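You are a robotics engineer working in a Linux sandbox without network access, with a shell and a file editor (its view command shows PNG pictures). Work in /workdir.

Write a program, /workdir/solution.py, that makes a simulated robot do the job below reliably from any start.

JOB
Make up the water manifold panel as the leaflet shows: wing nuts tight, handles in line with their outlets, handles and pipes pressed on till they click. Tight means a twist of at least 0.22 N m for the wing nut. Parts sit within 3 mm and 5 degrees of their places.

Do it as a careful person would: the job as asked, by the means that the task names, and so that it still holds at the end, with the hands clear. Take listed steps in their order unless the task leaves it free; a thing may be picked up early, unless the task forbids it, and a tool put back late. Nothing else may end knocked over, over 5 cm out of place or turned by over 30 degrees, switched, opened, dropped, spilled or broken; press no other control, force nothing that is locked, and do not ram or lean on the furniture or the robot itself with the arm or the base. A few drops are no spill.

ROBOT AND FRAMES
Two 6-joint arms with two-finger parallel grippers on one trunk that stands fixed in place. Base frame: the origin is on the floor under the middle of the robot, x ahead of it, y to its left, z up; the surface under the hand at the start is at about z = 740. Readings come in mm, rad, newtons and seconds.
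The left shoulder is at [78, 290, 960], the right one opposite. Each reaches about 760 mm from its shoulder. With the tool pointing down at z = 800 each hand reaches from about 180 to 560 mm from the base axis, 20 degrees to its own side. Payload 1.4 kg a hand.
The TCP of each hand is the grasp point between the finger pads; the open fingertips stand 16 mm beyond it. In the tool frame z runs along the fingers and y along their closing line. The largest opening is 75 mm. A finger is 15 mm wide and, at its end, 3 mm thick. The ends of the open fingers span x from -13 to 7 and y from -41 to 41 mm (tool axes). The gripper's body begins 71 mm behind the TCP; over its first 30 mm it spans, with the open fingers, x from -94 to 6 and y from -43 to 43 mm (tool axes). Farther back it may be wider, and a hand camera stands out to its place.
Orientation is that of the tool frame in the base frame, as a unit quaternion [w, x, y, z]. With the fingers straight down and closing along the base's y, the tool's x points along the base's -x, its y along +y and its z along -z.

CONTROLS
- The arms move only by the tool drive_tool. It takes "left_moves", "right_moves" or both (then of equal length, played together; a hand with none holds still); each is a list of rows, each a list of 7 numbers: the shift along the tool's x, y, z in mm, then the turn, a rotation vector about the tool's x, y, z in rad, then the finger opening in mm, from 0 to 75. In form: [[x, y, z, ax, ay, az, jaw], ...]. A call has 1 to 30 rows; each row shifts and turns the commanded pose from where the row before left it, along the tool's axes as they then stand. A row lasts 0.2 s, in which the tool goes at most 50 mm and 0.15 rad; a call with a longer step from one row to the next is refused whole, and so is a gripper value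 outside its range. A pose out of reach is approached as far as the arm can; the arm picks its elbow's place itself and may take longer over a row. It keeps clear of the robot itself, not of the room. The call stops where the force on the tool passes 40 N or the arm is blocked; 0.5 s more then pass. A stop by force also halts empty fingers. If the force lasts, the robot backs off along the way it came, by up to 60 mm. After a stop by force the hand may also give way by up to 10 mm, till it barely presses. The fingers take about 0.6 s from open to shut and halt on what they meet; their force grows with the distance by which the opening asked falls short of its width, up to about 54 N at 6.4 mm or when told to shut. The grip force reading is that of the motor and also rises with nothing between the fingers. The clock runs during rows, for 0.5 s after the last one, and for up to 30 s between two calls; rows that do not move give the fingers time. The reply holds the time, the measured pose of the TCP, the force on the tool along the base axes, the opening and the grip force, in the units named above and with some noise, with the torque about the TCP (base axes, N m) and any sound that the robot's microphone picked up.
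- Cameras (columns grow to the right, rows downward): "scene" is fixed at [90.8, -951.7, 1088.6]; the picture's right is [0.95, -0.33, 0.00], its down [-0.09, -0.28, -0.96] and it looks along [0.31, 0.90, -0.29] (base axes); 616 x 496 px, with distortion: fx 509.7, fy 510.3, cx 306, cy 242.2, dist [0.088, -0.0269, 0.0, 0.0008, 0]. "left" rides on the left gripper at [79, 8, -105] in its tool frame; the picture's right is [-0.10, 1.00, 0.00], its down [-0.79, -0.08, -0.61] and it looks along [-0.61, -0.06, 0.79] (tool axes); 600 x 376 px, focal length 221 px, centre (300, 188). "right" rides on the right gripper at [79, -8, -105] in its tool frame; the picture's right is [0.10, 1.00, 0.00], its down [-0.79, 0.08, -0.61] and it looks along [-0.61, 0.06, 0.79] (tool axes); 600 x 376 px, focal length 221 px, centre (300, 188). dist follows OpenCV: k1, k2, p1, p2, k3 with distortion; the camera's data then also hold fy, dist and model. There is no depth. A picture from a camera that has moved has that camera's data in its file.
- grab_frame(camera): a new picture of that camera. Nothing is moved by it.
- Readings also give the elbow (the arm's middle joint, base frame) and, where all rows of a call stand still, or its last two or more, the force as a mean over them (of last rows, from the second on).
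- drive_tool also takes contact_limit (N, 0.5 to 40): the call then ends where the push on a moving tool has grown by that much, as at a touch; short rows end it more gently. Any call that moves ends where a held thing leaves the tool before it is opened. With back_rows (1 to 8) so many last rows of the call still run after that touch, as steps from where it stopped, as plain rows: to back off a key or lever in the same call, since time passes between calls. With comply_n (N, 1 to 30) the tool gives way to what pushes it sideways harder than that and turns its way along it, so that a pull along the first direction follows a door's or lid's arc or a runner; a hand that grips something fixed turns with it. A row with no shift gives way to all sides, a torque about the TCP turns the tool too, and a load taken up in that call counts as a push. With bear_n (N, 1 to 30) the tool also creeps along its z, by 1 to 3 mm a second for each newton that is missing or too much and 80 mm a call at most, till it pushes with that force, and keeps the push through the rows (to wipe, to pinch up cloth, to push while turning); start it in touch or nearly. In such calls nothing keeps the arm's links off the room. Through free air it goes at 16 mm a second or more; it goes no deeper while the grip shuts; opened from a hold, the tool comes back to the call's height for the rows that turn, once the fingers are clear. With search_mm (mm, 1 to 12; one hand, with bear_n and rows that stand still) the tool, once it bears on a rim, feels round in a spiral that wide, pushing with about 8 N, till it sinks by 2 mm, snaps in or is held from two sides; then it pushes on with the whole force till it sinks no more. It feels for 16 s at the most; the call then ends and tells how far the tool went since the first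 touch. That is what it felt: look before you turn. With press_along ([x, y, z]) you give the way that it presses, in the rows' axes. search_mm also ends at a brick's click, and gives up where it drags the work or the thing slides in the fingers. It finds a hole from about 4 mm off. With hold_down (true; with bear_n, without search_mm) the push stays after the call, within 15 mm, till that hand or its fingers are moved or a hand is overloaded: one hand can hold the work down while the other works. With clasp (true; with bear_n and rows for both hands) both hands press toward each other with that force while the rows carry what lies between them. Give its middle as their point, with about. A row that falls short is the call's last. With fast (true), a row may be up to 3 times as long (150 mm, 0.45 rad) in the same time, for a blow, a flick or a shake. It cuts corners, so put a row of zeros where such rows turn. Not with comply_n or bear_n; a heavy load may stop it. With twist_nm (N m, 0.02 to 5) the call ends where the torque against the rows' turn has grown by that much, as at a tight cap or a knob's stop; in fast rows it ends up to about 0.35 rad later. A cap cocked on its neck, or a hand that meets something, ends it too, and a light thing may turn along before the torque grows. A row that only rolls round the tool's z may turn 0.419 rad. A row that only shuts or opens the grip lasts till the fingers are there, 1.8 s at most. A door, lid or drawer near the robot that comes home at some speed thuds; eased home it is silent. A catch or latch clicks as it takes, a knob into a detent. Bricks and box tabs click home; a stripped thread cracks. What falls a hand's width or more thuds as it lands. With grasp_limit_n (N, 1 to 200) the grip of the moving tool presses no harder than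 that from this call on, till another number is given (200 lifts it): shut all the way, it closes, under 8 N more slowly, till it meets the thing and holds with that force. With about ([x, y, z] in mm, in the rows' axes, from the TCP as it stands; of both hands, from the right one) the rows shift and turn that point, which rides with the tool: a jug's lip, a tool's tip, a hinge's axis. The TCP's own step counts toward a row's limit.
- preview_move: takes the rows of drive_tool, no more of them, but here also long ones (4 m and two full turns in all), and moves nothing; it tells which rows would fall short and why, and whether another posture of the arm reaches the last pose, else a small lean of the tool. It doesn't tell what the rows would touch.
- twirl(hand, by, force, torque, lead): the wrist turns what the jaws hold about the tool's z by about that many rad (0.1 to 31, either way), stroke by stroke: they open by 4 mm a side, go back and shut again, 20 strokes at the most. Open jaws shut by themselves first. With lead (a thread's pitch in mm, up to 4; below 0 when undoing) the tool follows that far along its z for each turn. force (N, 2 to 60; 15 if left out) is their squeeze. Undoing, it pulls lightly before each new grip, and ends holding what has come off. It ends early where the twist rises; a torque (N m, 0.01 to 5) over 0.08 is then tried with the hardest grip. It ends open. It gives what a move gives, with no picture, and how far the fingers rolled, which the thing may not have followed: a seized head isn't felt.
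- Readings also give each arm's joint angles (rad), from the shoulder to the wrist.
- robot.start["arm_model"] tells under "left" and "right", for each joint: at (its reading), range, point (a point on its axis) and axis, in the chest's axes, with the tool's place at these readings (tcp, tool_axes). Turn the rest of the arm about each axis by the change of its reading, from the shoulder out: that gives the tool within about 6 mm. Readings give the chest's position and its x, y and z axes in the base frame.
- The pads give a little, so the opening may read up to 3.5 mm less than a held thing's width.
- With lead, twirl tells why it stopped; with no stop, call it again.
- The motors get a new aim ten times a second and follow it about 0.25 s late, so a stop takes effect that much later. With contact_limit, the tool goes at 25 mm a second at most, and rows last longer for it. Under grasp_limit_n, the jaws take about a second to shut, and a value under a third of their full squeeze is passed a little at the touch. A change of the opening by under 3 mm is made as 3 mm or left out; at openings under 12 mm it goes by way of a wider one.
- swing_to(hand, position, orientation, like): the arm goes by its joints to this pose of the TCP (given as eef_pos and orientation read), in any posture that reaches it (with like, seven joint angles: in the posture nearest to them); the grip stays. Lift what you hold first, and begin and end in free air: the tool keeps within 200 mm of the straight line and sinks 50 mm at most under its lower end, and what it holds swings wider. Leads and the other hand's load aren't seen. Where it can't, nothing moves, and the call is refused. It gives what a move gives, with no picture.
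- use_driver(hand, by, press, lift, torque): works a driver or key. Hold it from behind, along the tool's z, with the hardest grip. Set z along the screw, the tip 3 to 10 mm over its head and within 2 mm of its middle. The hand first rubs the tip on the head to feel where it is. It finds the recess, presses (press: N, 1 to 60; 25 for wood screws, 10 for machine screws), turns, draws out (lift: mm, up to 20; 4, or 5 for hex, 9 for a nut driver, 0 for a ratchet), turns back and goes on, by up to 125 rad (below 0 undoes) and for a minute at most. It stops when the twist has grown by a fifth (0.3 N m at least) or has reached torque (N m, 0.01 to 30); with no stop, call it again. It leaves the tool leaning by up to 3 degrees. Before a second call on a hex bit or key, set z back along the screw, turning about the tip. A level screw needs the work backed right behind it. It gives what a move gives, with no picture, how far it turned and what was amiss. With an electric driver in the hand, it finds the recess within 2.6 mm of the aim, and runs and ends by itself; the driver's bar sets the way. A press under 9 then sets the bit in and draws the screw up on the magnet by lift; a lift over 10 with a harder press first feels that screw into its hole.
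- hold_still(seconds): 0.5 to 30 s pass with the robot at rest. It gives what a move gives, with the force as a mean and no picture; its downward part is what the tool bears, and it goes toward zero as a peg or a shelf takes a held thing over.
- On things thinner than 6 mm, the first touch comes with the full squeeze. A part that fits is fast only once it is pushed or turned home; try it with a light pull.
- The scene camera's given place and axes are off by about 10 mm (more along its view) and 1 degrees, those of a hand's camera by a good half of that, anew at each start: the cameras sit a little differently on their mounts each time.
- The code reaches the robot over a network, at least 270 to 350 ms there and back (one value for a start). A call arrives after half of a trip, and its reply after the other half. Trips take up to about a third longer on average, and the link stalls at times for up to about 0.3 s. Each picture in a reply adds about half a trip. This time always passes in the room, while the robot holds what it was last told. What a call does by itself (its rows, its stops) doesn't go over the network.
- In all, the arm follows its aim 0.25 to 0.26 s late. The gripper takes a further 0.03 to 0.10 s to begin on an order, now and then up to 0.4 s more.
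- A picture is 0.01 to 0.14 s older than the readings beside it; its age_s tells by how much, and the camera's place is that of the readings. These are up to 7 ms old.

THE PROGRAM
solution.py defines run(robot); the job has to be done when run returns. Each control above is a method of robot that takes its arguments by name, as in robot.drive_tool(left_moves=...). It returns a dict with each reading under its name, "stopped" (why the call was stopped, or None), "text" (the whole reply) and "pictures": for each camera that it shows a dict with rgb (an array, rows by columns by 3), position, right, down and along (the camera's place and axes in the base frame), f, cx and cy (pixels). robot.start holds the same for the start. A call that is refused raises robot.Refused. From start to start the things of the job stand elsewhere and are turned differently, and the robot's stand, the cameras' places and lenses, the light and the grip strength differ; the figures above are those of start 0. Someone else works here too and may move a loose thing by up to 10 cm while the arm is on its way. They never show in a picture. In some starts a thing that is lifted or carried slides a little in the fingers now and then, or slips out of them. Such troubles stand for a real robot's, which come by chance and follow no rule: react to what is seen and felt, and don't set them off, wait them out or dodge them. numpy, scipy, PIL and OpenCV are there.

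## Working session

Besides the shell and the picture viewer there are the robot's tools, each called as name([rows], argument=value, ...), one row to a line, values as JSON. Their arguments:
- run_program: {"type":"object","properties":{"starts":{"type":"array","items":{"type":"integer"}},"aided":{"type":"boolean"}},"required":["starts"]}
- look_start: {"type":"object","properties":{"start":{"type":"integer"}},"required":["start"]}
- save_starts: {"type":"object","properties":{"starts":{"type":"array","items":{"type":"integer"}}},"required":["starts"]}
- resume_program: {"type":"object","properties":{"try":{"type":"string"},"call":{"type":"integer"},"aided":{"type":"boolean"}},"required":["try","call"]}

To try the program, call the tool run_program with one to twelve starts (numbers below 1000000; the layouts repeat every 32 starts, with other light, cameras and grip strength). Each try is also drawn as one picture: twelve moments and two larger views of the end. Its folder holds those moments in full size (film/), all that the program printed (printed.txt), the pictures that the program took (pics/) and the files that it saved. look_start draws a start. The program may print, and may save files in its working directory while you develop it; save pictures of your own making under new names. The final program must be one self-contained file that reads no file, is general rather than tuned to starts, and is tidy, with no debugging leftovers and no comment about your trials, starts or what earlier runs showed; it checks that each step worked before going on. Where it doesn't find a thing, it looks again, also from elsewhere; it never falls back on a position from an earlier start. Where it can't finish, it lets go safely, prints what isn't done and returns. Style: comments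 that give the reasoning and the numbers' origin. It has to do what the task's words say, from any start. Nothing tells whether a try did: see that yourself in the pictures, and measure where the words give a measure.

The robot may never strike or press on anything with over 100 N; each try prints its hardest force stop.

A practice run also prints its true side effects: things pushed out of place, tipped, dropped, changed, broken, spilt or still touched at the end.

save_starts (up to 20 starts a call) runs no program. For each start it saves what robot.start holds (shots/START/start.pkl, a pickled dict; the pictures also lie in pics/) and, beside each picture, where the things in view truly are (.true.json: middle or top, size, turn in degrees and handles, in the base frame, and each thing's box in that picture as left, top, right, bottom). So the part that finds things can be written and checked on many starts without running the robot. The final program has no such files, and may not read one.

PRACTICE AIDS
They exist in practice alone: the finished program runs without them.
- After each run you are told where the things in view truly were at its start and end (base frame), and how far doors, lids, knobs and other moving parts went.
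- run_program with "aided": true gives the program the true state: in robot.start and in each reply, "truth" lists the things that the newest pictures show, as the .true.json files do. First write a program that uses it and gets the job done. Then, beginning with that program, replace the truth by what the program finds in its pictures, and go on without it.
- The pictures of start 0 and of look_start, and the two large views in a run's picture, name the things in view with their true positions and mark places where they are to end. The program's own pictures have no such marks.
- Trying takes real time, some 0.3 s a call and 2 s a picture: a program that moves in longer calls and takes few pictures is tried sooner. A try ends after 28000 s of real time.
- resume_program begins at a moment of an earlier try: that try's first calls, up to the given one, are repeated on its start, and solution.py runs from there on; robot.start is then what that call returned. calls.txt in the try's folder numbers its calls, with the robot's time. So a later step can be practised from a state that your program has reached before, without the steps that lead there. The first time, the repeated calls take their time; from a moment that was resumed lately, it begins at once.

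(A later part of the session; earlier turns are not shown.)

```bash
cd /workdir; cat src/shapes.py src/space.py
```

```text
# ---------------------------------------------------------------- the parts
# All sizes are the parts' own, in mm, measured in close pictures of them.

BENCH_Z = 740            # the surface under the hands, from the job's sheet
MAT_Z = BENCH_Z + 14     # the tray's mat
BOARD_Z = MAT_Z + 18     # the top of the panel's board
SEAT_X, SEAT_Z = 30, 25  # a seated manifold's axis, from the middle of the board's top
STUD_Y, STUD_TOP, BAR_Z = 92, 66, 40
BRANCHES = (-50, 0, 50)  # along the manifold
STEM_X, STEM_FOOT, STEM_TOP = 37, 14.4, 25.7   # from the manifold's axis
SOCKET_X, SOCKET_TOP, SOCKET_DEPTH = 78, 32, 20
PIPE_LENGTH = 90
RACK = [(x, 346) for x in (5, 65, 125)]   # the pipes' blocks, from the tray's middle, on either side


def panel_shape():
    """x points to the hot strip, y to the lettering; the origin is the middle of the board's top."""
    parts = [box(WOOD, -130, 130, -135, 135, -18, 0),
             box(RED, 95.4, 121, -75, 75, 0, 5.7), box(BLUE, -121, -95.4, -75, 75, 0, 5.7)]
    for s in (1, -1):
        ys = s * 84.2, s * 100.1
        parts += [box(GREY, -56, 56, *ys, 0, 10), box(GREY, -12, 12, s * 101, s * 107, 0, 47.5),
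                  prism(GREY, 1, [(-14.2, 10), (14.2, 10), (14.2, 25), (12.5, 29), (-12.5, 29), (-14.2, 25)], *ys),
                  rod(STEEL, 2, (0, s * STUD_Y), 2.9, 29, STUD_TOP, sides=12)]
        parts += [prism(GREY, 1, [(k * 46, 10), (k * 56, 10), (k * 56, 28.8), (k * 48, 28.8), (k * 46, 25)], *ys)
                  for k in (1, -1)]
    return Shape(parts)


def manifold_shape(colour):
    """In the panel's axes when seated; the origin is the middle of the body's axis."""
    side = 1 if colour == RED else -1
    parts = [rod(colour, 1, (0, 0), 15.2, -103.7, 103.7),
             rod(colour, 1, (0, 0), 18.9, 77, 82.4), rod(colour, 1, (0, 0), 18.9, -82.4, -77),
             rod(BRASS, 1, (0, 0), 13.3, 103.7, 122, sides=6, phase=0.5),
             rod(BRASS, 1, (0, 0), 12.6, -109.5, -103.7, sides=6, phase=0.5)]
    for y in BRANCHES:
        stem, socket = (side * STEM_X, y), (side * SOCKET_X, y)
        parts += [rod(colour, 0, (y, 0), 10.15, 0, socket[0]),
                  rod(colour, 2, socket, 12.1, -18.6, 11), rod(BRASS, 2, socket, 12.1, 11, SOCKET_TOP),
                  rod(HOLE, 2, socket, 8.8, SOCKET_TOP - 1, SOCKET_TOP + 0.05),
                  rod(BRASS, 2, stem, 9.2, 8, STEM_FOOT), rod(STEEL, 2, stem, 3.6, STEM_FOOT, STEM_TOP, sides=12)]
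    return Shape(parts)


def handle_shape(colour):
    """The blades lie along x; the origin is the mouth of the hub's hole."""
    half = [(18.6, 3.9), (19.8, 5.1), (19.8, 14.9), (18.6, 16.1)]
    return Shape([rod(colour, 2, (0, 0), 8, 0, 17.2), prism(colour, 1, half + [(-x, z) for x, z in half[::-1]], -4.5, 4.5),
                  rod(HOLE, 2, (0, 0), 4.3, -0.05, 1, sides=12)])


def nut_shape():
    """The wings lie along x; the origin is the middle of the hub's underside."""
    wing = np.array([(6.8, 2.3), (12.1, 4), (18.9, 12.2), (18.5, 17), (17.3, 19.7), (12.3, 19.6), (6, 10)])
    return Shape([rod(STEEL, 2, (0, 0), 7.8, 0, 11, taper=0.89), rod(HOLE, 2, (0, 0), 3.35, -0.05, 11.05, sides=12)]
                 + [prism(STEEL, 1, wing * [k, 1], -1.6, 1.6) for k in (1, -1)])


def bar_shape():
    return Shape([box(BLACK, -52, 52, -8, 8, 0, 11.8), rod(HOLE, 2, (0, 0), 4, -0.05, 11.85, sides=12)])


def pipe_shape(colour):
    return Shape([rod(colour, 2, (0, 0), 8, 0, PIPE_LENGTH), rod(HOLE, 2, (0, 0), 6, PIPE_LENGTH - 1, PIPE_LENGTH + 0.05)])


def tray_shape():
    """The mat with its two end rims and the blocks that hold the pipes."""
    parts = [box(MAT, -163, 163, -393.5, 393.5, -1.1, 0), box(WOOD, -163.2, 163.2, -400.8, 400.8, -14, -1.1)]
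    for s in (1, -1):
        parts.append(box(WOOD, -163.2, 163.2, s * 393.2, s * 400.8, -1.1, 13.1))
        parts += [box(WOOD, x - 18, x + 18, s * y - 18, s * y + 18, 0, 20) for x, y in RACK]
    return Shape(parts)


def leaflet_shape():
    """The room kept clear for the leaflet, from its foot on the bench; it leans back by about 28 degrees."""
    return Shape([prism(NONE, 1, [(-4, 0), (135, 300), (220, 300), (220, 0)], -290, 290)])


# A finger's sections: z, then its x from and to and its y from and to, y counted from the pad.
FINGER = np.array([[15.3, -3.6, 5.5, 0.4, 1.5], [13, -6.6, 6, 0.2, 1.8], [10, -9.7, 6.3, 0.1, 2.3], [0, -18, 5.8, 0.2, 4.1],
                   [-12, -28.6, 5.6, 0.6, 6.7], [-26, -40.7, 5.5, 1.5, 12.3], [-40, -55.5, 5.2, 1.7, 18.5]])


def fingers_shape(opening):
    parts = []
    for side in (1, -1):
        rings = [[(x, side * (y + opening / 2), z) for x, y in ((x0, y0), (x1, y0), (x1, y1), (x0, y1))]
                 for z, x0, x1, y0, y1 in FINGER]
        parts += [Solid(HAND, a, b) for a, b in zip(rings, rings[1:])]
    return Shape(parts)


def palm_shape():
    """The fingers' roots, the gripper's body and the wrist, a little generous: it only hides things."""
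    return Shape([prism(HAND, 1, [(7, -38), (-56, -38), (-96, -58), (-96, -72), (7, -72)], -66, 66),
                  box(HAND, -96, 8, -45, 45, -104, -72), box(HAND, -135, -10, -36, 36, -220, -104)])


# ---------------------------------------------------------------- free space

def _hand_points():
    """Points on the hand's skin, the side to which the jaws move each, and the margin that each wants."""
    sections = np.vstack([FINGER, [-61, -92, 5, 2.7, 31]])
    rows = []
    for z in (15.5, 13, 10, 6, 2, -3, -8, -14, -20, -27, -34, -42, -51, -61):
        x0, x1, y0, y1 = (np.interp(-z, -sections[:, 0], column) for column in sections.T[1:])
        depth = 15.5 - z
        for x in np.linspace(x0, x1, int((x1 - x0) / (5 + depth / 8)) + 2):
            rows += [(x, side * y, z, side, 1 + depth / 16) for side in (1, -1) for y in (y0, y1)]
    rows += [(x, y, -71, 0, 6) for x in np.linspace(-94, 6, 6) for y in np.linspace(-43, 43, 6)]
    rows += [(x, y, -101, 0, 7) for x in np.linspace(-94, 6, 5) for y in (-46, 0, 46)]
    rows += [(92 + x, y, -116 + z, 0, 8) for x, z in ((-17, 0), (17, 0), (0, 17), (0, -17), (-45, 0), (-75, 0)) for y in (-15, 15)]
    rows += [(x, y, z, 0, 9) for z in (-135, -165, -200) for x, y in
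             ((-5, 0), (-25, 32), (-25, -32), (-60, 38), (-60, -38), (-100, 36), (-100, -36), (-132, 15), (-132, -15))]
    rows = np.array(rows, 'f4')
    return rows[:, :3], rows[:, 3:4] * np.array([0, 0.5, 0], 'f4'), rows[:, 4]


SKIN, SKIN_OPENS, SKIN_MARGIN = _hand_points()


def skin(opening):
    return SKIN + SKIN_OPENS * np.asarray(opening, 'f4')[..., None, None]


class Relief:
    """The room as a map of heights on a 1 mm grid, as one arm has to mind it."""
    CORNER, SIZE = np.array([0, -850]), (950, 1500)
    STEPS = np.array([0, 1, 2, 4, 7, 11, 17], 'f4')   # the map is also kept widened by so many mm
    STAND = 165, 862   # the front edge and the top of the plate that carries the arms, by preview_move

    def __init__(self, things, posts=()):
        height = self.height = np.full(self.SIZE, BENCH_Z, 'f4')
        height[:self.STAND[0], 350:1350] = self.STAND[1]
        for thing in things:
            for solid in thing.shape.solids:
                self._draw(solid, thing.T)
        for p in posts:   # the other arm's foot and hand
            self._draw(rod(NONE, 2, p[:2], 125, 0, 1400), np.eye(4))
        maps = [height]
        for r in range(int(self.STEPS[-1])):
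            height = cv2.dilate(height, cv2.getStructuringElement(cv2.MORPH_RECT if r % 3 == 1 else cv2.MORPH_CROSS, (3, 3)))
            if r + 1 in self.STEPS:
                maps.append(height)
        self.maps = np.array(maps).reshape(len(maps), -1)

    def _draw(self, solid, T):
        corners, normals = carry(T, solid.corners) - np.append(self.CORNER, 0), solid.normals @ T[:3, :3].T
        low, high = (np.clip(c[:2], 0, self.SIZE).astype(int) for c in (corners.min(0), corners.max(0) + 2))
        patch, up = self.height[low[0]:high[0], low[1]:high[1]], normals[:, 2] > 0.1
        if patch.size:
            hull = cv2.convexHull(np.rint((corners[:, :2] - low)[:, ::-1] * 8).astype('i4'))
            covered = cv2.fillConvexPoly(np.zeros(patch.shape, 'u1'), hull, 1, shift=3) > 0
            x, y = (np.arange(low[k], high[k]) + self.CORNER[k] - T[k, 3] for k in (0, 1))
            faces = [(d - n[0] * x[:, None] - n[1] * y) / n[2] for n, d in zip(normals[up], solid.offsets[up])]
            np.maximum(patch, np.min(faces, 0) + T[2, 3], out=patch, where=covered)

    def cells(self, p):
        i = np.rint(p[..., :2] - self.CORNER).astype('i4')
        return i[..., 0].clip(0, self.SIZE[0] - 1) * self.SIZE[1] + i[..., 1].clip(0, self.SIZE[1] - 1)

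    def top(self, p, step=0):
        return self.maps[step][self.cells(p)]

    def gap(self, p):
        """About how far points are from what stands there; a gap below counts double, as heights are surer."""
        cells, gap = self.cells(p), -99
        for r, heights in zip(self.STEPS, self.maps):
            gap = np.maximum(gap, np.minimum(r + 0.5, 2 * (p[..., 2] - heights[cells])))
        return gap

    def slack(self, T, opening, held=None):
        """The hand's least gap at each of these poses, as a multiple of the margin that it wants."""
        T, slack = T.astype('f4'), np.zeros(len(T))
        opening = np.broadcast_to(opening, len(T))
        for i in range(0, len(T), 500):
            part = slice(i, i + 500)
            slack[part] = (self.gap(carry(T[part], skin(opening[part]))) / SKIN_MARGIN).min(1)
        return slack if held is None else np.minimum(slack, self.gap(carry(T, held)).min(1) / 2)

    def hides(self, eyes, p):
        """Whether something stands between each eye and the point; the first 25 mm are its own."""
        way = eyes - p
        steps = p + unit(way)[:, None] * np.arange(25, 200, 3)[:, None]
        steps = np.where(np.linalg.norm(steps - p, axis=2, keepdims=True) < np.linalg.norm(way, axis=1)[:, None, None], steps, eyes[:, None])
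        return (self.top(steps, 4) > steps[..., 2]).any(1)
```

```bash
cd /workdir; cat src/arm.py src/plan.py
```

```text
# ---------------------------------------------------------------- moving

class Trouble(Exception):
    """A step did not work; the message says how."""


class Slipped(Trouble):
    """What the hand held is gone."""


def tool(azimuth, lean, roll=0):
    """The fingers lean from straight down toward the azimuth, and the hand is rolled about them."""
    return spin(UP, azimuth) @ spin([0, -1, 0], lean) @ spin(UP, roll) @ DOWN


def poses(R, p):
    T = np.zeros(np.broadcast_shapes(R.shape[:-2], np.shape(p)[:-1]) + (4, 4))
    T[..., :3, :3], T[..., :3, 3], T[..., 3, 3] = R, p, 1
    return T


def moved(T, shift):
    return poses(T[..., :3, :3], T[..., :3, 3] + shift)


def backed(T, way):
    return moved(T, -way * T[..., :3, 2])


def apart(A, B):
    """The distance and the angle between two poses."""
    return np.linalg.norm(A[:3, 3] - B[:3, 3]), np.linalg.norm(rotvec(A[:3, :3].T @ B[:3, :3]))


def blend(A, B, shares):
    v = rotvec(A[:3, :3].T @ B[:3, :3])
    return [pose(A[:3, :3] @ rot(v * t), A[:3, 3] + (B[:3, 3] - A[:3, 3]) * t) for t in shares]


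def between(A, B, step, turn):
    """Poses from A to B; the last steps shrink, since a joint that stops from speed overshoots by chance."""
    distance, angle = apart(A, B)
    rows, steps = max(distance / step, angle / turn), [min(1.5 / step, 1)]
    while sum(steps) < rows:
        steps.append(min(steps[-1] * 1.7, 1))
    return blend(A, B, np.cumsum(steps[::-1]) / sum(steps))


class Arm(Limb):
    """Poses given to it are true ones; its aim is the pose last commanded, in the readings' terms."""
    # By how much the aim may lead each joint before it turns, in rad, by the readings. The elbow's
    # sign is opposite so that, in a tremor, it takes back most of what the shoulder moves the hand.
    FRICTION = np.array([3.5, 9, -10, 12, 12, 14]) / 1000
    TREMOR = np.array([3, -2.8, 2.5, -2.1, 1.7, -1.4, 1.1, -0.9, 0])
    STIFF = 1.4   # N for each mm that the aim lies beyond a touch, by the readings

    def __init__(self, world, robot, hand):
        super().__init__(world, robot.start, hand)
        self.robot, self.side = robot, 1 if hand == 'left' else -1
        self.aim, self.jaw = read_pose(robot.start, hand), 75.0
        self.other = self.held = self.reply = None
        self.sounds = ''
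        self.rest = np.array([-1.05, -0.2, 1.9, 1.35, np.pi / 2, 0])   # hand down, out at its own side

    @property
    def read(self):
        return self.chain.fk(self.q)

    @property
    def lead(self):
        return self.chain.ik(self.aim)[0] - self.q

    @property
    def column(self):
        return self.chain.point[0], self.T[:3, 3]

    @property
    def parked(self):
        return self.chain.point[0], self.chain.fk(self.rest)[:3, 3]

    @property
    def push(self):
        """The upward force on the tool, in N."""
        return self.reply.get(self.hand + '_mean force', self.reply[self.hand + '_force'])[2]

    def _call(self, rows, **how):
        reply = self.robot.drive_tool(**{self.hand + '_moves': [[*map(float, row), self.jaw] for row in rows]}, **how)
        self.sounds += str(reply.get('heard', ''))
        for arm in self, self.other:
            arm.reply = reply
            arm.set(arm.chain.ik(read_pose(reply, arm.hand))[0], reply[arm.hand + '_opening'])
        return reply['stopped']

    def drive(self, aims, rest=0, **how):
        """Runs through these aims and rests; returns why it was stopped, if it was."""
        pairs, aims = list(zip([self.aim, *aims], aims)), []
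        for a, b in pairs:   # a row may go 50 mm and 0.15 rad
            aims += blend(a, b, np.linspace(0, 1, int(max(np.divide(apart(a, b), (49, 0.149)))) + 2)[1:])
        steps = [inv(a) @ b for a, b in zip([self.aim, *aims], aims)]
        rows = [np.r_[step[:3, 3], rotvec(step[:3, :3])] for step in steps] + [np.zeros(6)] * rest
        for first in range(0, len(rows), 30):
            stopped = self._call(rows[first:first + 30], **how)
            if stopped:   # the arm falls back to where it was stopped, and that is its new aim
                self._call(np.zeros((2, 6)))
                self.aim = self.read
            elif steps:
                self.aim = aims[min(first + 30, len(aims)) - 1]
            if self.held is not None and self.jaw == 0 and self.opening < 0.6 * self.held.width - 2:
                raise Slipped('the %s slipped out of the fingers' % self.held.name)
            if stopped:
                return stopped

    def grip(self, opening):
        self.jaw = float(np.clip(opening, 0, 75))
        self.drive([], 2)

    def line(self, T, step=10, rest=1, **how):
        """Goes straight to a pose, keeping the lead that the aim has over the soft joints."""
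        return self.drive(between(self.aim, self.chain.fk(self.reading(T) + self.lead), step, 0.1), rest, **how)

    def follow(self, way, **how):
        """Moves along a curve from where it stands; the aim leads each joint by its friction, so that it keeps to it."""
        q = np.array([self.q] + [self.reading(T) for T in way])
        leads = 0.8 * abs(self.FRICTION) * np.tanh(np.gradient(q, axis=0) / 0.004)
        leads[0] *= 0.5
        return self.drive(self.chain.fk(q + leads), 1, **how)

    def relax(self):
        """Takes the aim back to where the tool is, so that it no longer pushes."""
        if abs(self.lead / self.FRICTION).max() > 1:
            self.drive(between(self.aim, self.read, 12, 0.1), 1)

    def settle(self, T, shake=3, free=True):
        """Goes to a pose exactly: a dying tremor of the aim leaves each joint in the middle of its friction."""
        goal = self.chain.fk(self.reading(T))
        way = between(self.aim, goal, 6, 0.09) + [goal] * 4
        tremor = np.r_[np.zeros(max(len(way) - len(self.TREMOR), 0)), self.TREMOR.clip(-shake, shake)]
        q = self.chain.ik(np.array(way + [goal] * (len(tremor) - len(way))))[0]
        stopped = self.drive(self.chain.fk(q + np.outer(tremor, self.FRICTION)))
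        if stopped:
            raise Trouble('the %s arm was %s' % (self.hand, stopped))
        if free:   # what lead is left comes from the load or from my reckoning of the aim
            self.aim = self.chain.fk(self.q + 0.45 * self.lead)

    def reaches(self, T, relief):
        """The room to the joints' limits at these poses; below 0 also where the forearm comes too low,
        or where the fingers' roots, which the robot reckons as wide open, come near its stand."""
        room = self.room(T)
        roots = carry(inv(self._base()) @ T, np.array([(x, y, -62) for x in (-92, 6) for y in (-68, 68)]))
        room[(roots[..., ::2] < np.add(relief.STAND, 5)).all(2).any(1)] = -1
        near = np.nonzero(room > 0)[0]
        if len(near):
            F = self.chain.frames(self.chain.ik(inv(self._base()) @ T[near])[0])[2]
            elbow, joint = self.chain.point[2:4]
            forearm = carry(self._base() @ F, joint + np.outer([-0.1, 0, 0.1, 0.2, 0.35], elbow - joint))
            room[near[(forearm[..., 2] - relief.top(forearm, -1)).min(1) < 50]] = -1
        return room

    def held_points(self):
        return None if self.held is None else carry(self.held.local, self.held.shape.points).astype('f4')

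    def way_to(self, q, relief):
        """Joint angles along a free way to q: the straight one, raised at the shoulder as far as needed."""
        t = np.linspace(0, 1, 121)[:, None]
        best, best_slack = None, -np.inf
        for lift, early in [(0, 0)] + [(lift, early) for lift in (0.08, 0.18, 0.3, 0.5) for early in (0, 0.15)]:
            along = np.clip((t - early) / (1 - 2 * early), 0, 1)
            way = self.q + (q - self.q) * along
            way[:, 1] -= lift * np.sin(np.pi * np.minimum(np.minimum(t, 1 - t) * 2, 0.5))[:, 0]
            T = self._base() @ self.chain.fk(way + self._bend(self.q) * (1 - along) + self._bend(q) * along)
            slack = relief.slack(T, max(self.opening, self.jaw), self.held_points())
            # The moving tool trails and cuts corners, so the margin grows away from both ends.
            from_end = np.minimum(*(np.linalg.norm(T[:, :3, 3] - end[:3, 3], axis=1) for end in (T[0], T[-1])))
            wanted = np.minimum(min(slack[0], slack[-1], 1) - 0.2 + from_end / 25, 1.9)
            if (slack - wanted).min() > best_slack:
                best, best_slack = way, (slack - wanted).min()
            if best_slack >= 0:
                break
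        return best if best_slack > -0.8 else None

    def go(self, T, relief, rest=3):
        """Takes the hand through free air to a pose."""
        way = self.way_to(self.reading(T), relief)
        if way is None:
            raise Trouble('no free way for the %s arm' % self.hand)
        way += np.linspace(1, 0, len(way))[:, None] * self.lead
        A = self.chain.fk(way)
        turns = np.arccos(np.clip((np.einsum('nij,nij->n', A[1:, :3, :3], A[:-1, :3, :3]) - 1) / 2, -1, 1))
        rows = np.r_[0, np.cumsum(np.maximum(np.linalg.norm(np.diff(A[:, :3, 3], axis=0), axis=1) / 36, turns / 0.13))]
        # The speed rises over the first three rows and falls over the last three.
        count = int(rows[-1]) + 5
        speed = np.minimum(np.minimum(np.arange(count), np.arange(count)[::-1]) + 1, 4)
        at = np.cumsum(speed) / speed.sum() * rows[-1]
        stopped = self.drive(self.chain.fk(np.array([np.interp(at, rows, joint) for joint in way.T]).T), rest)
        self.aim = self.chain.fk(self.q + self.lead.clip(-abs(self.FRICTION), abs(self.FRICTION)))
        if stopped or apart(self.T, T)[0] > 25:
            raise Trouble('the %s arm fell short: %s' % (self.hand, stopped))

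    def picture(self):
        view = View(self, self.robot.grab_frame(camera=self.hand)['pictures'][self.hand])
        self.set(view.q)
        self.age()
        return view


# ---------------------------------------------------------------- grips and routes

X, Y, Z = np.eye(3)
NEVER = 1e3   # the cost of what cannot be done


def round_about(axis, first, angles):
    return [spin(axis, a) @ first for a in np.radians(angles)]


class Kind:
    """A sort of part: its shape, how it can lie, what turns leave it the same, and how it can be held.

    A pinch is a point of the part, the closing lines through it, its width there, how far
    beyond the TCP that point may lie, and a cost that grows as the hold gets less sure.
    grips[i, k] is the tool's pose in the part's axes: the i-th way to hold it, in its k-th like copy.
    least is the share of its edges that a search must match; grey parts match other things more easily."""
    CLEAR = 5   # mm between each open finger and the part

    def __init__(self, name, shape, rests, same, pinches, least=0.35, mass=0.0):
        self.name, self.shape, self.least, self.mass = name, shape, least, mass
        self.rests = [self.resting(spin(X, np.radians(a))) for a in rests]
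        self.same = np.array([pose(R, shape.middle * Z - R @ (shape.middle * Z)) for R in same])
        self.flip = pose(spin(X, np.pi), shape.middle - spin(X, np.pi) @ shape.middle)
        self.pattern = Pattern(shape)
        grips = []
        for point, lines, width, depths, cost in pinches:
            for y in lines:
                for z in round_about(y, unit(np.cross(y, np.cross(y, Z)) if abs(y[2]) < 0.9 else X), range(0, 360, 10)):
                    R = np.array([np.cross(y, z), y, z]).T
                    # The pad's middle lies 2 mm to the fingers' wide side; near their tips it holds less well.
                    grips += [(pose(R, point - R @ [-2 + max(d - 10, 0) / 2, 0, d]), width, d, cost + max(d - 6, 0) ** 2 / 40) for d in depths]
        T, width, depth, cost = map(np.array, zip(*grips))
        fits = shape.depth(carry(T, skin(width)), 1).max(1) < 0.8
        for way in (0, 8, 16, 28):
            fits[fits] = shape.depth(carry(backed(T[fits], way), skin(width[fits] + 2 * self.CLEAR)), 3).max(1) < -2
        self.grips, self.width, self.depth, self.cost = self.same @ T[fits, None], width[fits], depth[fits], cost[fits]
        self.opening = self.width + 2 * self.CLEAR

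    def resting(self, R):
        """The pose in which the part, turned so, touches a plane with its middle over the origin."""
        return pose(R, np.r_[-(R @ self.shape.middle)[:2], -(self.shape.corners @ R[2]).min()])


def manifold_kind(colour):
    side = 1 if colour == RED else -1
    # The middle branch lies under the centre of mass; the body offers room between the branches.
    pinches = [(np.array([side * x, 0, 0]), round_about(X, k * Y, range(-30, 31, 10)), 20.3, (8,), 0) for x in (33, 41) for k in (1, -1)]
    pinches += [(np.array([0, y, 0]), round_about(Y, k * X, range(-30, 31, 10)), 30.4, (8,), 0.6) for y in (25, -25) for k in (1, -1)]
    return Kind('hot manifold' if colour == RED else 'cold manifold', manifold_shape(colour), (0,), [np.eye(3)], pinches, 0.4, 0.3)


def bar_kind():
    pinches = [(np.array([x, 0, z]), [Y], 16, (8, 11, 12.5), abs(x) / 60) for x in (-45, -36, -26, 0, 26, 36, 45) for z in (3.5, 8.5)]
    pinches += [(np.array([0, 0, 6]), [Z], 12, (8, 11), 0)]
    return Kind('clamp bar', bar_shape(), (0, 90), [spin(Z, a) @ spin(X, b) for a in (0, np.pi) for b in (0, np.pi)], pinches, 0.48)


def nut_kind():
    pinches = [(np.array([0, 0, 6.5]), [Y], 14.8, (8, 11), 0), (np.array([0, 0, 14.5]), [X], 37.6, (8, 10.5, 12.5), 0.3)]
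    return Kind('wing nut', nut_shape(), (0, 90), [np.eye(3), spin(Z, np.pi)], pinches, 0.53)


def handle_kind(colour):
    pinches = [(np.array([0, 0, 10]), [Y], 16, (7, 10, 12), 0), (np.array([0, 0, 10]), [X], 39.6, (7, 10, 12), 0.1),
               (np.array([0, 0, 8.5]), [Z, -Z], 17, (10,), 0.1)]
    return Kind('red handle' if colour == RED else 'blue handle', handle_shape(colour), (0, 87, 180),
                [np.eye(3), spin(Z, np.pi)], pinches)


def pipe_kind(colour):
    pinches = [(np.array([0, 0, 72]), [X], 16, (0, 9), 0)]
    same = [spin(Z, a) @ spin(X, b) for a in np.radians(range(0, 360, 15)) for b in (0, np.pi)]
    return Kind('red pipe' if colour == RED else 'blue pipe', pipe_shape(colour), (0, 90), same, pinches, 0.42)


def lean_of(T):
    return np.arccos(np.clip(-T[..., 2, 2], -1, 1))


def pose_costs(arm, relief, T, opening, rise):
    """What it costs to have the open hand at each of these poses, and to get to and from them."""
    shape, opening, T = T.shape[:-2], np.broadcast_to(opening, T.shape[:-2]).ravel(), T.reshape(-1, 4, 4)
    lean, cost = lean_of(T), np.full(len(T), 2 * NEVER)
    # The gripper's body meets the bench at a lean of about 55 degrees; only higher up can it lean more.
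    ok = np.nonzero(lean < np.minimum(0.95 + (T[:, 2, 3] - BOARD_Z).clip(0) / 150, 1.5))[0]
    room, slack = np.full((2, len(T)), 9.)
    for way in (lambda T: T, lambda T: backed(T, 35), lambda T: moved(T, rise * UP)):
        room[ok] = np.minimum(room[ok], arm.reaches(way(T[ok]), relief))
        ok = ok[room[ok] > 0.04]
    for way in (0, 14, 35):
        slack[ok] = np.minimum(slack[ok], relief.slack(backed(T[ok], way), opening[ok]))
        cost[ok] = NEVER + 0.55 - slack[ok]   # tells a search how near it has come
        ok = ok[slack[ok] > 0.55]
    # A closing line that slopes shoves the part with its lower finger.
    cost[ok] = (lean[ok] / 0.6) ** 2 + 1.2 / slack[ok] ** 2 + 0.08 / room[ok] + 3 * T[ok, 2, 1] ** 2
    return cost.reshape(shape)


def picks(arm, relief, part):
    """For each way to hold the part: the cost and the pose of the best pick where it lies.

    In a tight place the hand may stand somewhat askew or aside, as the shutting jaws square the part."""
    kind = part.kind
    way, copy = np.nonzero(arm.room(part.T @ kind.grips) > -0.3)
    way, copy = (index[lean_of(part.T @ kind.grips[way, copy]) < 1.6] for index in (way, copy))
    small = min(25 / kind.shape.radius, 1)
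    usual = np.array([0.22, 0.07, 0.3 * small, 4, 3, 3, 4])   # turns, shifts and the gap beside each finger
    off, tried = np.zeros((len(way), 7)), []
    for turn in range(4):
        pinch = pose(None, [-2, 0, 10])
        T = part.T @ kind.grips[way, copy] @ pinch @ poses(rot(off[:, :3]), off[:, 3:6]) @ inv(pinch)
        opening = np.minimum(kind.width[way] + 2 * (kind.CLEAR + off[:, 6]), 75)
        cost = pose_costs(arm, relief, T, opening, 30) + ((off / usual) ** 2).sum(1)
        tried.append((way, cost, T))
        if not len(way) or cost.min() < 2 and not turn:
            break
        parents = np.repeat(np.argsort(cost)[:250], 14)
        way, copy = way[parents], copy[parents]
        off = (off[parents] + DICE.normal(size=(len(way), 7)) * usual * 0.7 ** (turn + 1)).clip(-1.8 * usual, 1.8 * usual)
        off[:, 5] = np.maximum(off[:, 5], np.minimum(kind.depth[way] - 13, 0))   # the pads must still cover it
    way, cost, T = map(np.concatenate, zip(*tried))
    best = [(2 * NEVER, None)] * len(kind.grips)
    for i in np.argsort(-cost):
        best[way[i]] = cost[i], T[i]
    return best


def eased(places, grips, kind):
    """The poses in which to let a part go so that it settles at these places.

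    A small part rights itself from about 40 degrees, so up to 18 of a strong lean are saved."""
    T = places @ grips
    tilt = (lean_of(T) - 0.45).clip(0, 0.31) * (kind.shape.radius < 30)
    R = rot(unit(np.cross(UP, T[..., :3, 2]) + 1e-9).reshape(-1, 3) * tilt.reshape(-1, 1)).reshape(T.shape[:-2] + (3, 3))
    middle = carry(places, kind.shape.middle[None])[..., 0, :]
    return poses(R, middle - np.einsum('...ij,...j->...i', R, middle) + (0.5 + 9 * tilt[..., None]) * UP) @ places


def resting_places(kind, spots):
    """The part in each way that it can lie, at each of these spots, turned in steps of 30 degrees."""
    return np.array([pose(spin(UP, a), spot) @ rest for spot in spots for rest in kind.rests for a in np.radians(range(0, 360, 30))])


class Route:
    """The cheapest way of a part to one of its goals, set down and gripped anew as often as needed."""
    REGRIP = 4   # what one more stop on the way costs

    def __init__(self, part, picks, reliefs, goals, goal_costs, spots):
        kind, self.part, self.reliefs = part.kind, part, reliefs
        self.picks = picks
        self.places = {arm: np.broadcast_to(goals[:, None, None], (len(goals),) + kind.grips.shape) for arm in reliefs}
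        self.then = {arm: goal_costs(arm, reliefs[arm], goals[:, None, None] @ kind.grips, kind.opening[:, None]) for arm in reliefs}
        self.goals = len(goals)
        self._choose()
        if self.cost > 2 * self.REGRIP and len(spots):
            self._add_stops(resting_places(kind, spots)[:, None, None])
            self._choose()

    def _costs(self, arm, T):
        return pose_costs(arm, self.reliefs[arm], T, self.part.kind.opening[:, None], 30)

    def _add_stops(self, stops):
        kind, arms = self.part.kind, list(self.reliefs)
        drops = eased(stops, kind.grips, kind)
        up = np.array([self._costs(arm, stops @ kind.grips).min(2) + kind.cost for arm in arms])
        down = np.array([self._costs(arm, drops @ kind.grips) + self.REGRIP for arm in arms])
        onward = np.array([self.then[arm].min((0, 2)) for arm in arms])
        for _ in range(4):
            value = (up + onward[:, None]).min((0, 2))
            onward = np.minimum(onward, (down.min(3) + value[:, None]).min(1))
        self.stops = stops[:, 0, 0]
        for arm, costs in zip(arms, down):
            self.places[arm] = np.concatenate([self.places[arm], drops])
            self.then[arm] = np.concatenate([self.then[arm], costs + value[:, None, None]])

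    def _choose(self):
        kind = self.part.kind
        totals = {arm: [pick[0] for pick in self.picks[arm]] + kind.cost + self.then[arm].min((0, 2)) for arm in self.reliefs}
        self.arm = arm = min(totals, key=lambda arm: totals[arm].min())
        self.way, self.cost = totals[arm].argmin(), totals[arm].min()
        then = self.then[arm][:, self.way]
        place, copy = np.unravel_index(then.argmin(), then.shape)
        if self.cost >= NEVER:
            return
        self.pick = inv(self.part.T) @ self.picks[arm][self.way][1]
        # Of the like copies of the grip, one is the pick's as the part lies, and one suits the next place.
        self.grip = min(kind.grips[self.way], key=lambda G: np.dot(apart(G, self.pick), (1, 100)))
        self.hold = kind.grips[self.way, copy]
        self.goal = place if place < self.goals else None
        self.target = self.places[arm][place, self.way, copy]
        self.settled = self.target if place < self.goals else self.stops[place - self.goals]
```

```bash
cd /workdir; cat src/world.py
```

```text
# ---------------------------------------------------------------- where things are

def adjoint(T):
    """Turns a small motion (turn, shift) in T's own axes into one about the base's origin."""
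    A = np.zeros((6, 6))
    A[:3, :3] = A[3:, 3:] = T[:3, :3]
    A[3:, :3] = np.cross(np.eye(3), T[:3, 3]) @ T[:3, :3]
    return A


def nudge(step):
    return pose(rot(step[:3]), step[3:])


def spread(up, yaw, tilt, level, height):
    """The covariance of a pose, from its deviations about and along an axis and across it."""
    along = np.outer(up, up)
    across = np.eye(3) - along
    return block_diag(yaw ** 2 * along + tilt ** 2 * across, height ** 2 * along + level ** 2 * across)


def scatter(cov, count):
    scale = np.sqrt(np.diag(cov).clip(1e-18))
    size, axes = np.linalg.eigh(cov / np.outer(scale, scale))
    return DICE.normal(size=(count, len(cov))) * np.sqrt(size.clip(0)) @ axes.T * scale


class Thing:
    """A rigid body whose pose is kept relative to its carrier: the room, another thing or a hand."""

    def __init__(self, world, name, shape, size=6, rough=False):
        self.world, self.name, self.shape, self.rough = world, name, shape, rough
        self.local, self.carrier = None, None
        self.slot = world.allot(self, size)

    @property
    def T(self):
        return self.local if self.carrier is None else self.carrier.T @ self.local

    def shift(self, step):
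        if len(step) and self.local is not None:
            self.local = self.local @ nudge(step)

    def jacobian(self):
        J = np.zeros((6, len(self.world.P))) if self.carrier is None else self.carrier.jacobian()
        if self.slot.stop > self.slot.start:
            J[:, self.slot] = adjoint(self.T)
        return J

    def put(self, T, cov, carrier=None):
        """Starts the estimate afresh at this pose in the base frame."""
        self.carrier, self.local = carrier, T if carrier is None else inv(carrier.T) @ T
        P = self.world.P
        P[self.slot] = P[:, self.slot] = 0
        P[self.slot, self.slot] = cov

    def loosen(self, cov):
        self.world.P[self.slot, self.slot] += cov


class Ghost:
    """A shape at a pose relative to a thing, outside the filter."""

    def __init__(self, shape, local, carrier):
        self.shape, self.local, self.carrier = shape, local, carrier

    @property
    def T(self):
        return self.carrier.T @ self.local


class Limb:
    """An arm as it truly stands: the readings, corrected by what its pictures have shown.

    The errors are the base's pose, each joint's zero and give under weight, a passing
    error in each joint that fades as the arm moves on, and the camera's seat."""
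    BASE, ZERO, GIVE, PLAY, MOUNT = (slice(i, i + 6) for i in range(0, 30, 6))
    USUAL = np.r_[0, -0.015, 0, 0, 0, 0, np.zeros(6), 0, 0.001, 0.001, 0.008, 0.015, 0.005, np.zeros(12)]
    SIGMA = np.r_[[0.015] * 3, [6] * 3, [0.03] * 6, 0, 0.001, 0.002, 0.008, 0.01, 0.01,
                  0.0015, 0.0015, 0.0015, 0.003, 0.003, 0.003, [0.008] * 3, [5.5] * 3]
    MASSES = 1.5, 1.0, 0.5, 0.4, 0.7   # kg, upper arm to gripper, as is usual for such an arm

    def __init__(self, world, start, hand):
        self.world, self.hand = world, hand
        self.chain = Chain(start, hand)
        self.mount = inv(self.chain.home) @ camera_pose(start['pictures'][hand])
        self.slot = world.allot(self, 30)
        self.play = slice(self.slot.start + self.PLAY.start, self.slot.start + self.PLAY.stop)
        self.error = self.USUAL.copy()
        world.P[self.slot, self.slot] = np.diag(self.SIGMA ** 2)
        self.q = self.q_seen = self.chain.at.copy()
        self.load, self._T, self.balance = 0.0, None, np.ones(3, "f4")
        self.opening = np.inf
        self.fingers, self.palm = Thing(world, 'fingers', None, 0), Thing(world, 'palm', palm_shape(), 0, rough=True)
        for part in self.fingers, self.palm:
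            part.carrier, part.local = self, np.eye(4)
        self.set(self.q, start[hand + '_opening'])

    def set(self, q, opening=None):
        self.q, self._T = np.array(q), None
        if opening is not None and abs(opening - self.opening) > 0.05:
            self.opening, self.fingers.shape = opening, fingers_shape(max(opening, 0))

    def shift(self, step):
        self.error, self._T = self.error + step, None

    def _joints(self, q):
        F = np.array(self.chain.frames(q))
        points = np.einsum('jab,jb->ja', F[:, :3, :3], self.chain.point) + F[:, :3, 3]
        return points, np.einsum('jab,jb->ja', F[:, :3, :3], self.chain.axis), F[-1] @ self.chain.home

    def _torques(self, q):
        """What gravity puts on each joint, in N m."""
        p, axes, T = self._joints(q)
        centres = np.array([(p[1] + p[2]) / 2, (p[2] + p[3]) / 2, p[4], p[5], carry(T, np.array([[-40, 0, -95]]))[0], T[:3, 3]])
        weight = np.array([*self.MASSES, self.load])[:, None] * -9.81e-3 * UP
        return np.array([np.cross(centres[max(j - 1, 0):] - p[j], weight[max(j - 1, 0):]).sum(0) @ axes[j] for j in range(6)])

    def _bend(self, q):
        return self.error[self.ZERO] + self.error[self.PLAY] + self.error[self.GIVE] * self._torques(q)

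    def _base(self):
        foot = pose(None, self.chain.point[0])
        return foot @ nudge(self.error[self.BASE]) @ inv(foot)

    def true(self, q):
        return self._base() @ self.chain.fk(q + self._bend(q))

    def reading(self, T):
        """The joint readings at which the tool truly has this pose."""
        true = self.chain.ik(inv(self._base()) @ T)[0]
        return true - self._bend(true - self._bend(true))

    def room(self, T):
        """How far from the joints' limits these true poses are, in rad."""
        true, _ = self.chain.ik(inv(self._base()) @ T)
        q = true - self._bend(self.q)
        limits = np.minimum(q - self.chain.lo, self.chain.hi - q).min(-1)
        return np.minimum(limits, q[..., 2] - self.chain.zero[2] - 0.4)   # a nearly straight elbow cannot be placed finely

    @property
    def T(self):
        if self._T is None:
            self._T = self.true(self.q)
        return self._T

    @property
    def lens(self):
        return self.mount @ nudge(self.error[self.MOUNT])

    @property
    def camera(self):
        return self.T @ self.lens

    def jacobian(self, camera=False):
        p, axes, _ = self._joints(self.q + self._bend(self.q))
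        joints = adjoint(self._base()) @ np.hstack([axes, np.cross(p, axes)]).T
        J = np.zeros((6, len(self.world.P)))
        J[:, self.slot] = np.hstack([adjoint(self._base() @ pose(None, self.chain.point[0])), joints,
                                     joints * self._torques(self.q), joints, adjoint(self.camera) * camera])
        return J

    def loosen(self, times):
        self.world.P[self.play, self.play] += np.diag((times * self.SIGMA[self.PLAY]) ** 2)

    def age(self):
        """Lets the passing error fade by the way that the arm has gone since the last picture."""
        keep = 0.95 * np.exp(-np.linalg.norm(self.q - self.q_seen) / 0.5)
        self.q_seen = self.q.copy()
        self.world.P[self.play] *= keep
        self.world.P[:, self.play] *= keep
        self.loosen(np.sqrt(1 - keep ** 2))
        self.error[self.PLAY] *= keep
        self._T = None


def camera_pose(picture):
    axes = np.array([picture['right'], picture['down'], picture['along']]).T
    return pose(Rot.from_matrix(axes).as_matrix(), picture['position'])


# The tint of each stuff (red against green, yellow against blue) and how far it strays.
TINTS = {RED: (0.35, 0.23, 0.13, 0.13), BLUE: (-0.09, -0.28, 0.06, 0.11), WOOD: (0.08, 0.17, 0.04, 0.055),
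         MAT: (-0.01, 0.035, 0.03, 0.05), GREY: (0.02, 0.045, 0.035, 0.05), STEEL: (0.03, 0.05, 0.06, 0.09),
         BRASS: (0.12, 0.32, 0.09, 0.12), BLACK: (0.015, 0.04, 0.04, 0.055), HAND: (0.01, 0.01, 0.09, 0.12)}


def tint(rgb):
    r, g, b = np.moveaxis(np.asarray(rgb, 'f4'), -1, 0)
    total = r + g + b + 12   # the 12 calms the grain in the darkest pixels
    return np.stack([(r - g) / total, (r + g - 2 * b) / total / 3 ** 0.5], -1)


def gloom(rgb):
    """From 0 to 1: how far a pixel may be black stuff whatever its tint, as that mirrors what is near."""
    return 1 / (1 + (rgb.sum(-1, keepdims=True) / 150) ** 2)


class View:
    """One picture of a hand's camera."""

    def __init__(self, limb, picture):
        self.limb, self.rgb = limb, np.ascontiguousarray(picture['rgb'][..., :3])
        self.f = picture['f']
        self.centre = np.array([picture['cx'], picture['cy']]) - 0.5   # pixel centres lie on whole numbers
        self.size = np.array(self.rgb.shape[1::-1])
        self.q = limb.chain.ik(camera_pose(picture) @ inv(limb.mount))[0]
        self.report = {}   # for each thing the share of its edges that were matched, and their length

    @property
    def floats(self):
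        return self.rgb.astype('f4')

    def anchor(self, thing):
        """Keeps the camera's pose relative to a thing, so that it follows later corrections."""
        self.ground, self.local = thing, inv(thing.T) @ self.limb.camera
        self.fingers = [Ghost(part.shape, inv(thing.T) @ part.T, thing) for part in (self.limb.fingers, self.limb.palm)]

    @property
    def camera(self):
        return self.ground.T @ self.local

    def share(self, *things):
        """The matched share of these things' edges, or None where too little of them is in sight."""
        seen = np.array([self.report[t] for t in things if t in self.report]).reshape(-1, 2)
        return np.average(seen[:, 0], weights=seen[:, 1]) if seen[:, 1].sum() > 25 else None

    def project(self, p):
        return p[..., :2] / np.maximum(p[..., 2:], 1) * self.f + self.centre

    def rays(self, uv):
        return unit(np.concatenate([(uv - self.centre) / self.f, np.ones(uv.shape[:-1] + (1,))], -1))

    def inside(self, uv, margin=2):
        return ((uv >= margin) & (uv <= self.size - 1 - margin)).all(-1)


def cast(things, eye, rays):
    """Distance, stuff, normal and index of the thing that each ray meets first."""
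    depth, stuff = np.full(len(rays), np.inf), np.zeros(len(rays), int)
    normal, which = np.zeros_like(rays), np.full(len(rays), -1)
    for k, thing in enumerate(things):
        T = thing.T
        d, s, n = thing.shape.cast((eye - T[:3, 3]) @ T[:3, :3], rays @ T[:3, :3])
        first = d < depth
        depth[first], stuff[first], normal[first], which[first] = d[first], s[first], n[first] @ T[:3, :3].T, k
    return depth, stuff, normal, which


class Edges:
    """The things' edges as a camera should see them, and the edges near them in its picture."""

    def __init__(self, view, things, reach):
        C, scenery = view.limb.camera, things + [t for t in view.limb.world.things() if t not in things]
        found = []
        for k, thing in enumerate(things):
            M = inv(C) @ thing.T
            e = thing.shape.edges[thing.shape.outline(inv(M)[:3, 3])]
            p = carry(M, e[:, 0])
            uv = view.project(p)
            run = view.project(p + e[:, 1] @ M[:3, :3].T) - uv
            found.append(np.c_[np.full(len(p), k), p, uv, run][(p[:, 2] > 25) & view.inside(uv, 3)])
        a = np.vstack(found)
        length = np.linalg.norm(a[:, 6:], axis=1) + 1e-9
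        n = a[:, [7, 6]] * [1, -1] / length[:, None]
        uv = a[:, 4:6]
        rays = view.rays(np.vstack([uv, uv - 0.9 * n, uv + 0.9 * n])) @ C[:3, :3].T
        depth, stuff, normal, which = cast(scenery, C[:3, 3], rays)
        stuff, normal, which = stuff.reshape(3, -1), normal.reshape(3, -1, 3), which.reshape(3, -1)
        border = stuff[1] != stuff[2]
        crease = ~border & ((normal[1] * normal[2]).sum(1) < 0.5) & (stuff[1] != HAND)
        keep = (depth[:len(a)] > np.linalg.norm(a[:, 1:4], axis=1) - 0.5) & (border | crease)
        keep &= (which[1:] == a[:, 0]).any(0) & ~np.array([t.rough for t in scenery] + [False])[which[1:]].any(0)
        self.which, self.uv, self.n = a[keep, 0].astype(int), uv[keep], n[keep]
        # Neighbours closer than 2.5 pixels tell the same. Creases are rounded and count less, but for
        # the black bars': those are their clearest edges, and easily taken for their outline.
        self.stuff, self.sharp = stuff[1:, keep], (border | (stuff[1] == BLACK))[keep]
        self.weight = np.minimum(length[keep] / 2.5, 1) * np.where(self.sharp, 1, 0.2)
        p = a[keep, 1:4]
        pull = np.c_[self.n, -(self.n * p[:, :2]).sum(1) / p[:, 2]] * view.f / p[:, 2:] @ C[:3, :3].T
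        self.points = carry(C, p)
        self.J = np.c_[np.cross(self.points, pull), pull]   # pixels across the edge for a motion about the origin
        if len(p):
            self._search(view, reach)

    def _search(self, view, reach):
        t = np.arange(-np.ceil(reach) - 3, np.ceil(reach) + 3.1, 0.5)
        at = (self.uv[:, None] + self.n[:, None] * t[:, None]).astype('f4')
        line = cv2.remap(view.floats, at, None, cv2.INTER_CUBIC, borderMode=cv2.BORDER_REPLICATE).clip(0)
        slope = np.linalg.norm(gaussian_filter1d(line, 1.3, 1, order=1), axis=2) * 2
        smooth = gaussian_filter1d(line, 1.3, 1)
        tints = tint(smooth * view.limb.balance)
        left, mid, right = slope[:, 4:-6], slope[:, 5:-5], slope[:, 6:-4]
        self.offset = t[5:-5] + (0.25 * (left - right) / np.minimum(left + right - 2 * mid, -1e-3)).clip(-0.3, 0.3)
        # An edge counts by its contrast, and by how well the colours 2 pixels to either side suit the model.
        faint = 2.5 + 0.025 * smooth[:, 5:-5].sum(2)
        self.score = ((mid >= left) & (mid > right)) * mid ** 2 / (mid ** 2 + faint ** 2)
        table = np.array([TINTS.get(s, (0, 0, 9, 9)) for s in range(HAND + 1)], 'f4')
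        sides, usual = (tints[:, 1:-9], tints[:, 9:-1]), table[self.stuff][:, :, None]
        wanted = (usual[1] - usual[0])[..., :2] * (usual[..., 2:] < 1).all(0)
        size = (wanted ** 2).sum(2) + 1e-9
        dark = gloom(smooth)
        for seen, own, toward, stuff, dim in zip(sides, usual, (wanted, -wanted), self.stuff, (dark[:, 1:-9], dark[:, 9:-1])):
            off = (seen - own[..., :2]) * (1 - dim * (stuff == BLACK)[:, None, None])
            off -= toward * ((off * toward).sum(2) / size).clip(0, 0.35)[..., None]   # colour bleeds over an edge
            self.score *= (0.08 + np.exp(-0.5 * ((off / own[..., 2:]) ** 2).sum(2))).clip(0, 0.5) / 0.5
        darker = (self.stuff[0] == HAND) * 1. - (self.stuff[1] == HAND)   # the fingers are darker than most things
        self.score *= np.where(darker[:, None] * (smooth[:, 9:-1] - smooth[:, 1:-9]).sum(2) < 0, 0.3, 1)
        share = ((sides[1] - sides[0]) * wanted).sum(2) / size
        self.score *= np.where(size > 0.01, (share * 3.5).clip(0.03, 1), 1)

    def pick(self, expected, width):
        """Each sample's best edge within about this width of where it is expected, and its score."""
        vote = self.score * np.exp(-0.5 * ((self.offset - expected[:, None]) / width[:, None]) ** 2)
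        best = np.arange(len(vote)), vote.argmax(1)
        return self.offset[best], self.score[best]

    def trial(self, rows, mean, cov, doubt):
        """The motion that puts most samples on edges, by ever narrower random trials, and that share."""
        J, middle = self.J[rows], self.score.shape[1] // 2
        x, width = mean + scatter(cov, int(min(500 * doubt, 5000))), min(0.6 * doubt, 3.5)
        while True:
            table = gaussian_filter1d(maximum_filter1d(self.score[rows], 2 * int(width * 1.3) + 1, 1), width, 1)
            table[:, [0, -1]] = 0
            at = np.rint(2 * x @ J.T + middle).astype(int).clip(0, 2 * middle)
            share = table[np.arange(len(J)), at] @ self.weight[rows] / self.weight[rows].sum()
            x = x[np.argsort(-share)[:50]]
            if width < 0.9:
                return x[0], share.max()
            near = np.linalg.solve(np.eye(6) + cov @ J.T @ J * 6 / len(J) / width ** 2, cov)
            x, width = np.vstack([x, np.repeat(x, 30, 0) + scatter(near, 1500)]), width * 0.75


class World:
    """One Kalman filter over the errors of both arms and the poses of all things."""

    def __init__(self):
        self.P, self.members = np.zeros((0, 0)), []

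    def allot(self, member, size):
        self.members.append(member)
        self.P = np.pad(self.P, (0, size))
        return slice(len(self.P) - size, len(self.P))

    def things(self):
        return [m for m in self.members if isinstance(m, Thing) and m.local is not None]

    def shift(self, step):
        for member in self.members:
            member.shift(step[member.slot])

    def save(self):
        return self.P.copy(), [m.error.copy() if isinstance(m, Limb) else m.local for m in self.members]

    def restore(self, saved):
        self.P = saved[0].copy()
        for member, state in zip(self.members, saved[1]):
            if isinstance(member, Limb):
                member.shift(state - member.error)
            else:
                member.local = state

    def _solve(self, H, b):
        used = np.nonzero(H.any(0))[0]
        gain = self.P[:, used] @ np.linalg.inv(np.eye(len(used)) + H[np.ix_(used, used)] @ self.P[np.ix_(used, used)])
        return gain @ b[used], gain @ H[np.ix_(used, used)] @ self.P[used]

    def measure(self, J, miss, sigma):
        """A plain update: rows J of the state miss what was measured by so much."""
        step, gained = self._solve(J.T @ J / sigma ** 2, J.T @ miss / sigma ** 2)
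        self.shift(step)
        self.P -= (gained + gained.T) / 2

    def _guess(self, edges, groups):
        """A first estimate for the fit: the things are tried in turn, the largest first."""
        P, estimate = self.P.copy(), np.zeros(len(self.P))
        for thing, rows, A in sorted(groups, key=lambda group: -edges.weight[group[1]].sum()):
            rows = np.nonzero(rows & edges.sharp)[0]
            rows = rows[::len(rows) // 150 + 1]
            mean, cov, J = A @ estimate, A @ P @ A.T, edges.J[rows]
            doubt = np.sqrt(((J @ cov) * J).sum() / max(len(rows), 1))
            if doubt > 0.8 and len(rows) > 12:
                motion, share = edges.trial(rows, mean, cov, doubt)
                if share > 0.3:
                    H = 12 * J.T @ J / len(rows)
                    gain = P @ A.T @ np.linalg.solve(H @ cov + np.eye(6), H)
                    estimate, P = estimate + gain @ (motion - mean), P - gain @ A @ P
        return estimate

    def fit(self, view, things, rounds=2, reach=18):
        """Fits the things' edges to a picture; returns each one's matched share and edge length."""
        limb = view.limb
        total, gained, width, report = np.zeros(len(self.P)), 0 * self.P, 3.5, {}
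        for turn in range(rounds):
            edges = Edges(view, things, 3 if turn else reach)
            if not len(edges.uv):
                break
            lens = limb.jacobian(camera=True)
            groups = [(things[k], edges.which == k, things[k].jacobian() - lens) for k in np.unique(edges.which)]
            estimate = total if turn else self._guess(edges, groups)
            doubt, expected = np.zeros((2, len(edges.uv)))
            for thing, rows, A in groups:
                doubt[rows] = ((edges.J[rows] @ (A @ self.P @ A.T)) * edges.J[rows]).sum(1)
                expected[rows] = edges.J[rows] @ (A @ (estimate - total))
            doubt = 1 + 2 * np.sqrt(doubt.clip(0))
            for _ in range(4):
                near = np.minimum(doubt, width)
                offset, score = edges.pick(expected, near)
                weight = edges.weight * score / (1 + (2 * (offset - expected) / near) ** 2) ** 2 / 0.5 ** 2
                weight *= edges.sharp | (near < 2)
                H, b = np.zeros_like(self.P), np.zeros(len(self.P))
                for thing, rows, A in groups:
                    JW = edges.J[rows].T * weight[rows]
                    info = JW @ edges.J[rows]
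                    soft = np.linalg.inv(np.eye(6) + info @ self._shared(edges.points[rows], view))
                    H += A.T @ soft @ info @ A
                    b += A.T @ soft @ JW @ offset[rows]
                estimate, gained = self._solve(H, b + H @ total)
                for thing, rows, A in groups:
                    expected[rows] = edges.J[rows] @ (A @ (estimate - total))
                width = max(width * 0.85, 1.2)
            self.shift(estimate - total)
            total = estimate
            offset, score = edges.pick(expected, np.ones(len(expected)))
            good = np.minimum(score * 2, 1) * (abs(offset - expected) < 1)
            report = {thing: (np.average(good[rows], weights=edges.weight[rows]), edges.weight[rows].sum() * 2.5)
                      for thing, rows, A in groups}
        self.P -= (gained + gained.T) / 2
        return report

    def even_out(self, view):
        """Sets the camera's white balance so that the mat has its usual tint."""
        uv = np.mgrid[10:view.size[0]:12, 5:view.size[1]:12].reshape(2, -1).T
        C = view.limb.camera
        mat = uv[cast(self.things(), C[:3, 3], view.rays(uv) @ C[:3, :3].T)[1] == MAT]
        if len(mat) > 40:
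            rgb = view.floats[mat[:, 1], mat[:, 0]] + 4
            gains = np.array([0.34, 0.35, 0.31]) / np.median(rgb / rgb.sum(1, keepdims=True), 0)
            view.limb.balance += 0.4 * (gains.clip(0.85, 1.15) - view.limb.balance).astype('f4')

    @staticmethod
    def _shared(points, view):
        """The error that all edges of a thing share in one picture (blur, light, my models): 0.25 pixel."""
        middle = points.mean(0)
        sight = middle - view.limb.camera[:3, 3]
        mm = 0.25 * np.linalg.norm(sight) / view.f
        size = points.std(0).sum() * 1.5 + 3
        A = adjoint(pose(None, middle))
        deep = max(mm * np.linalg.norm(sight) / size, mm)
        return A @ spread(unit(sight), 0.5 * mm / size, mm / size, mm, deep) @ A.T
```

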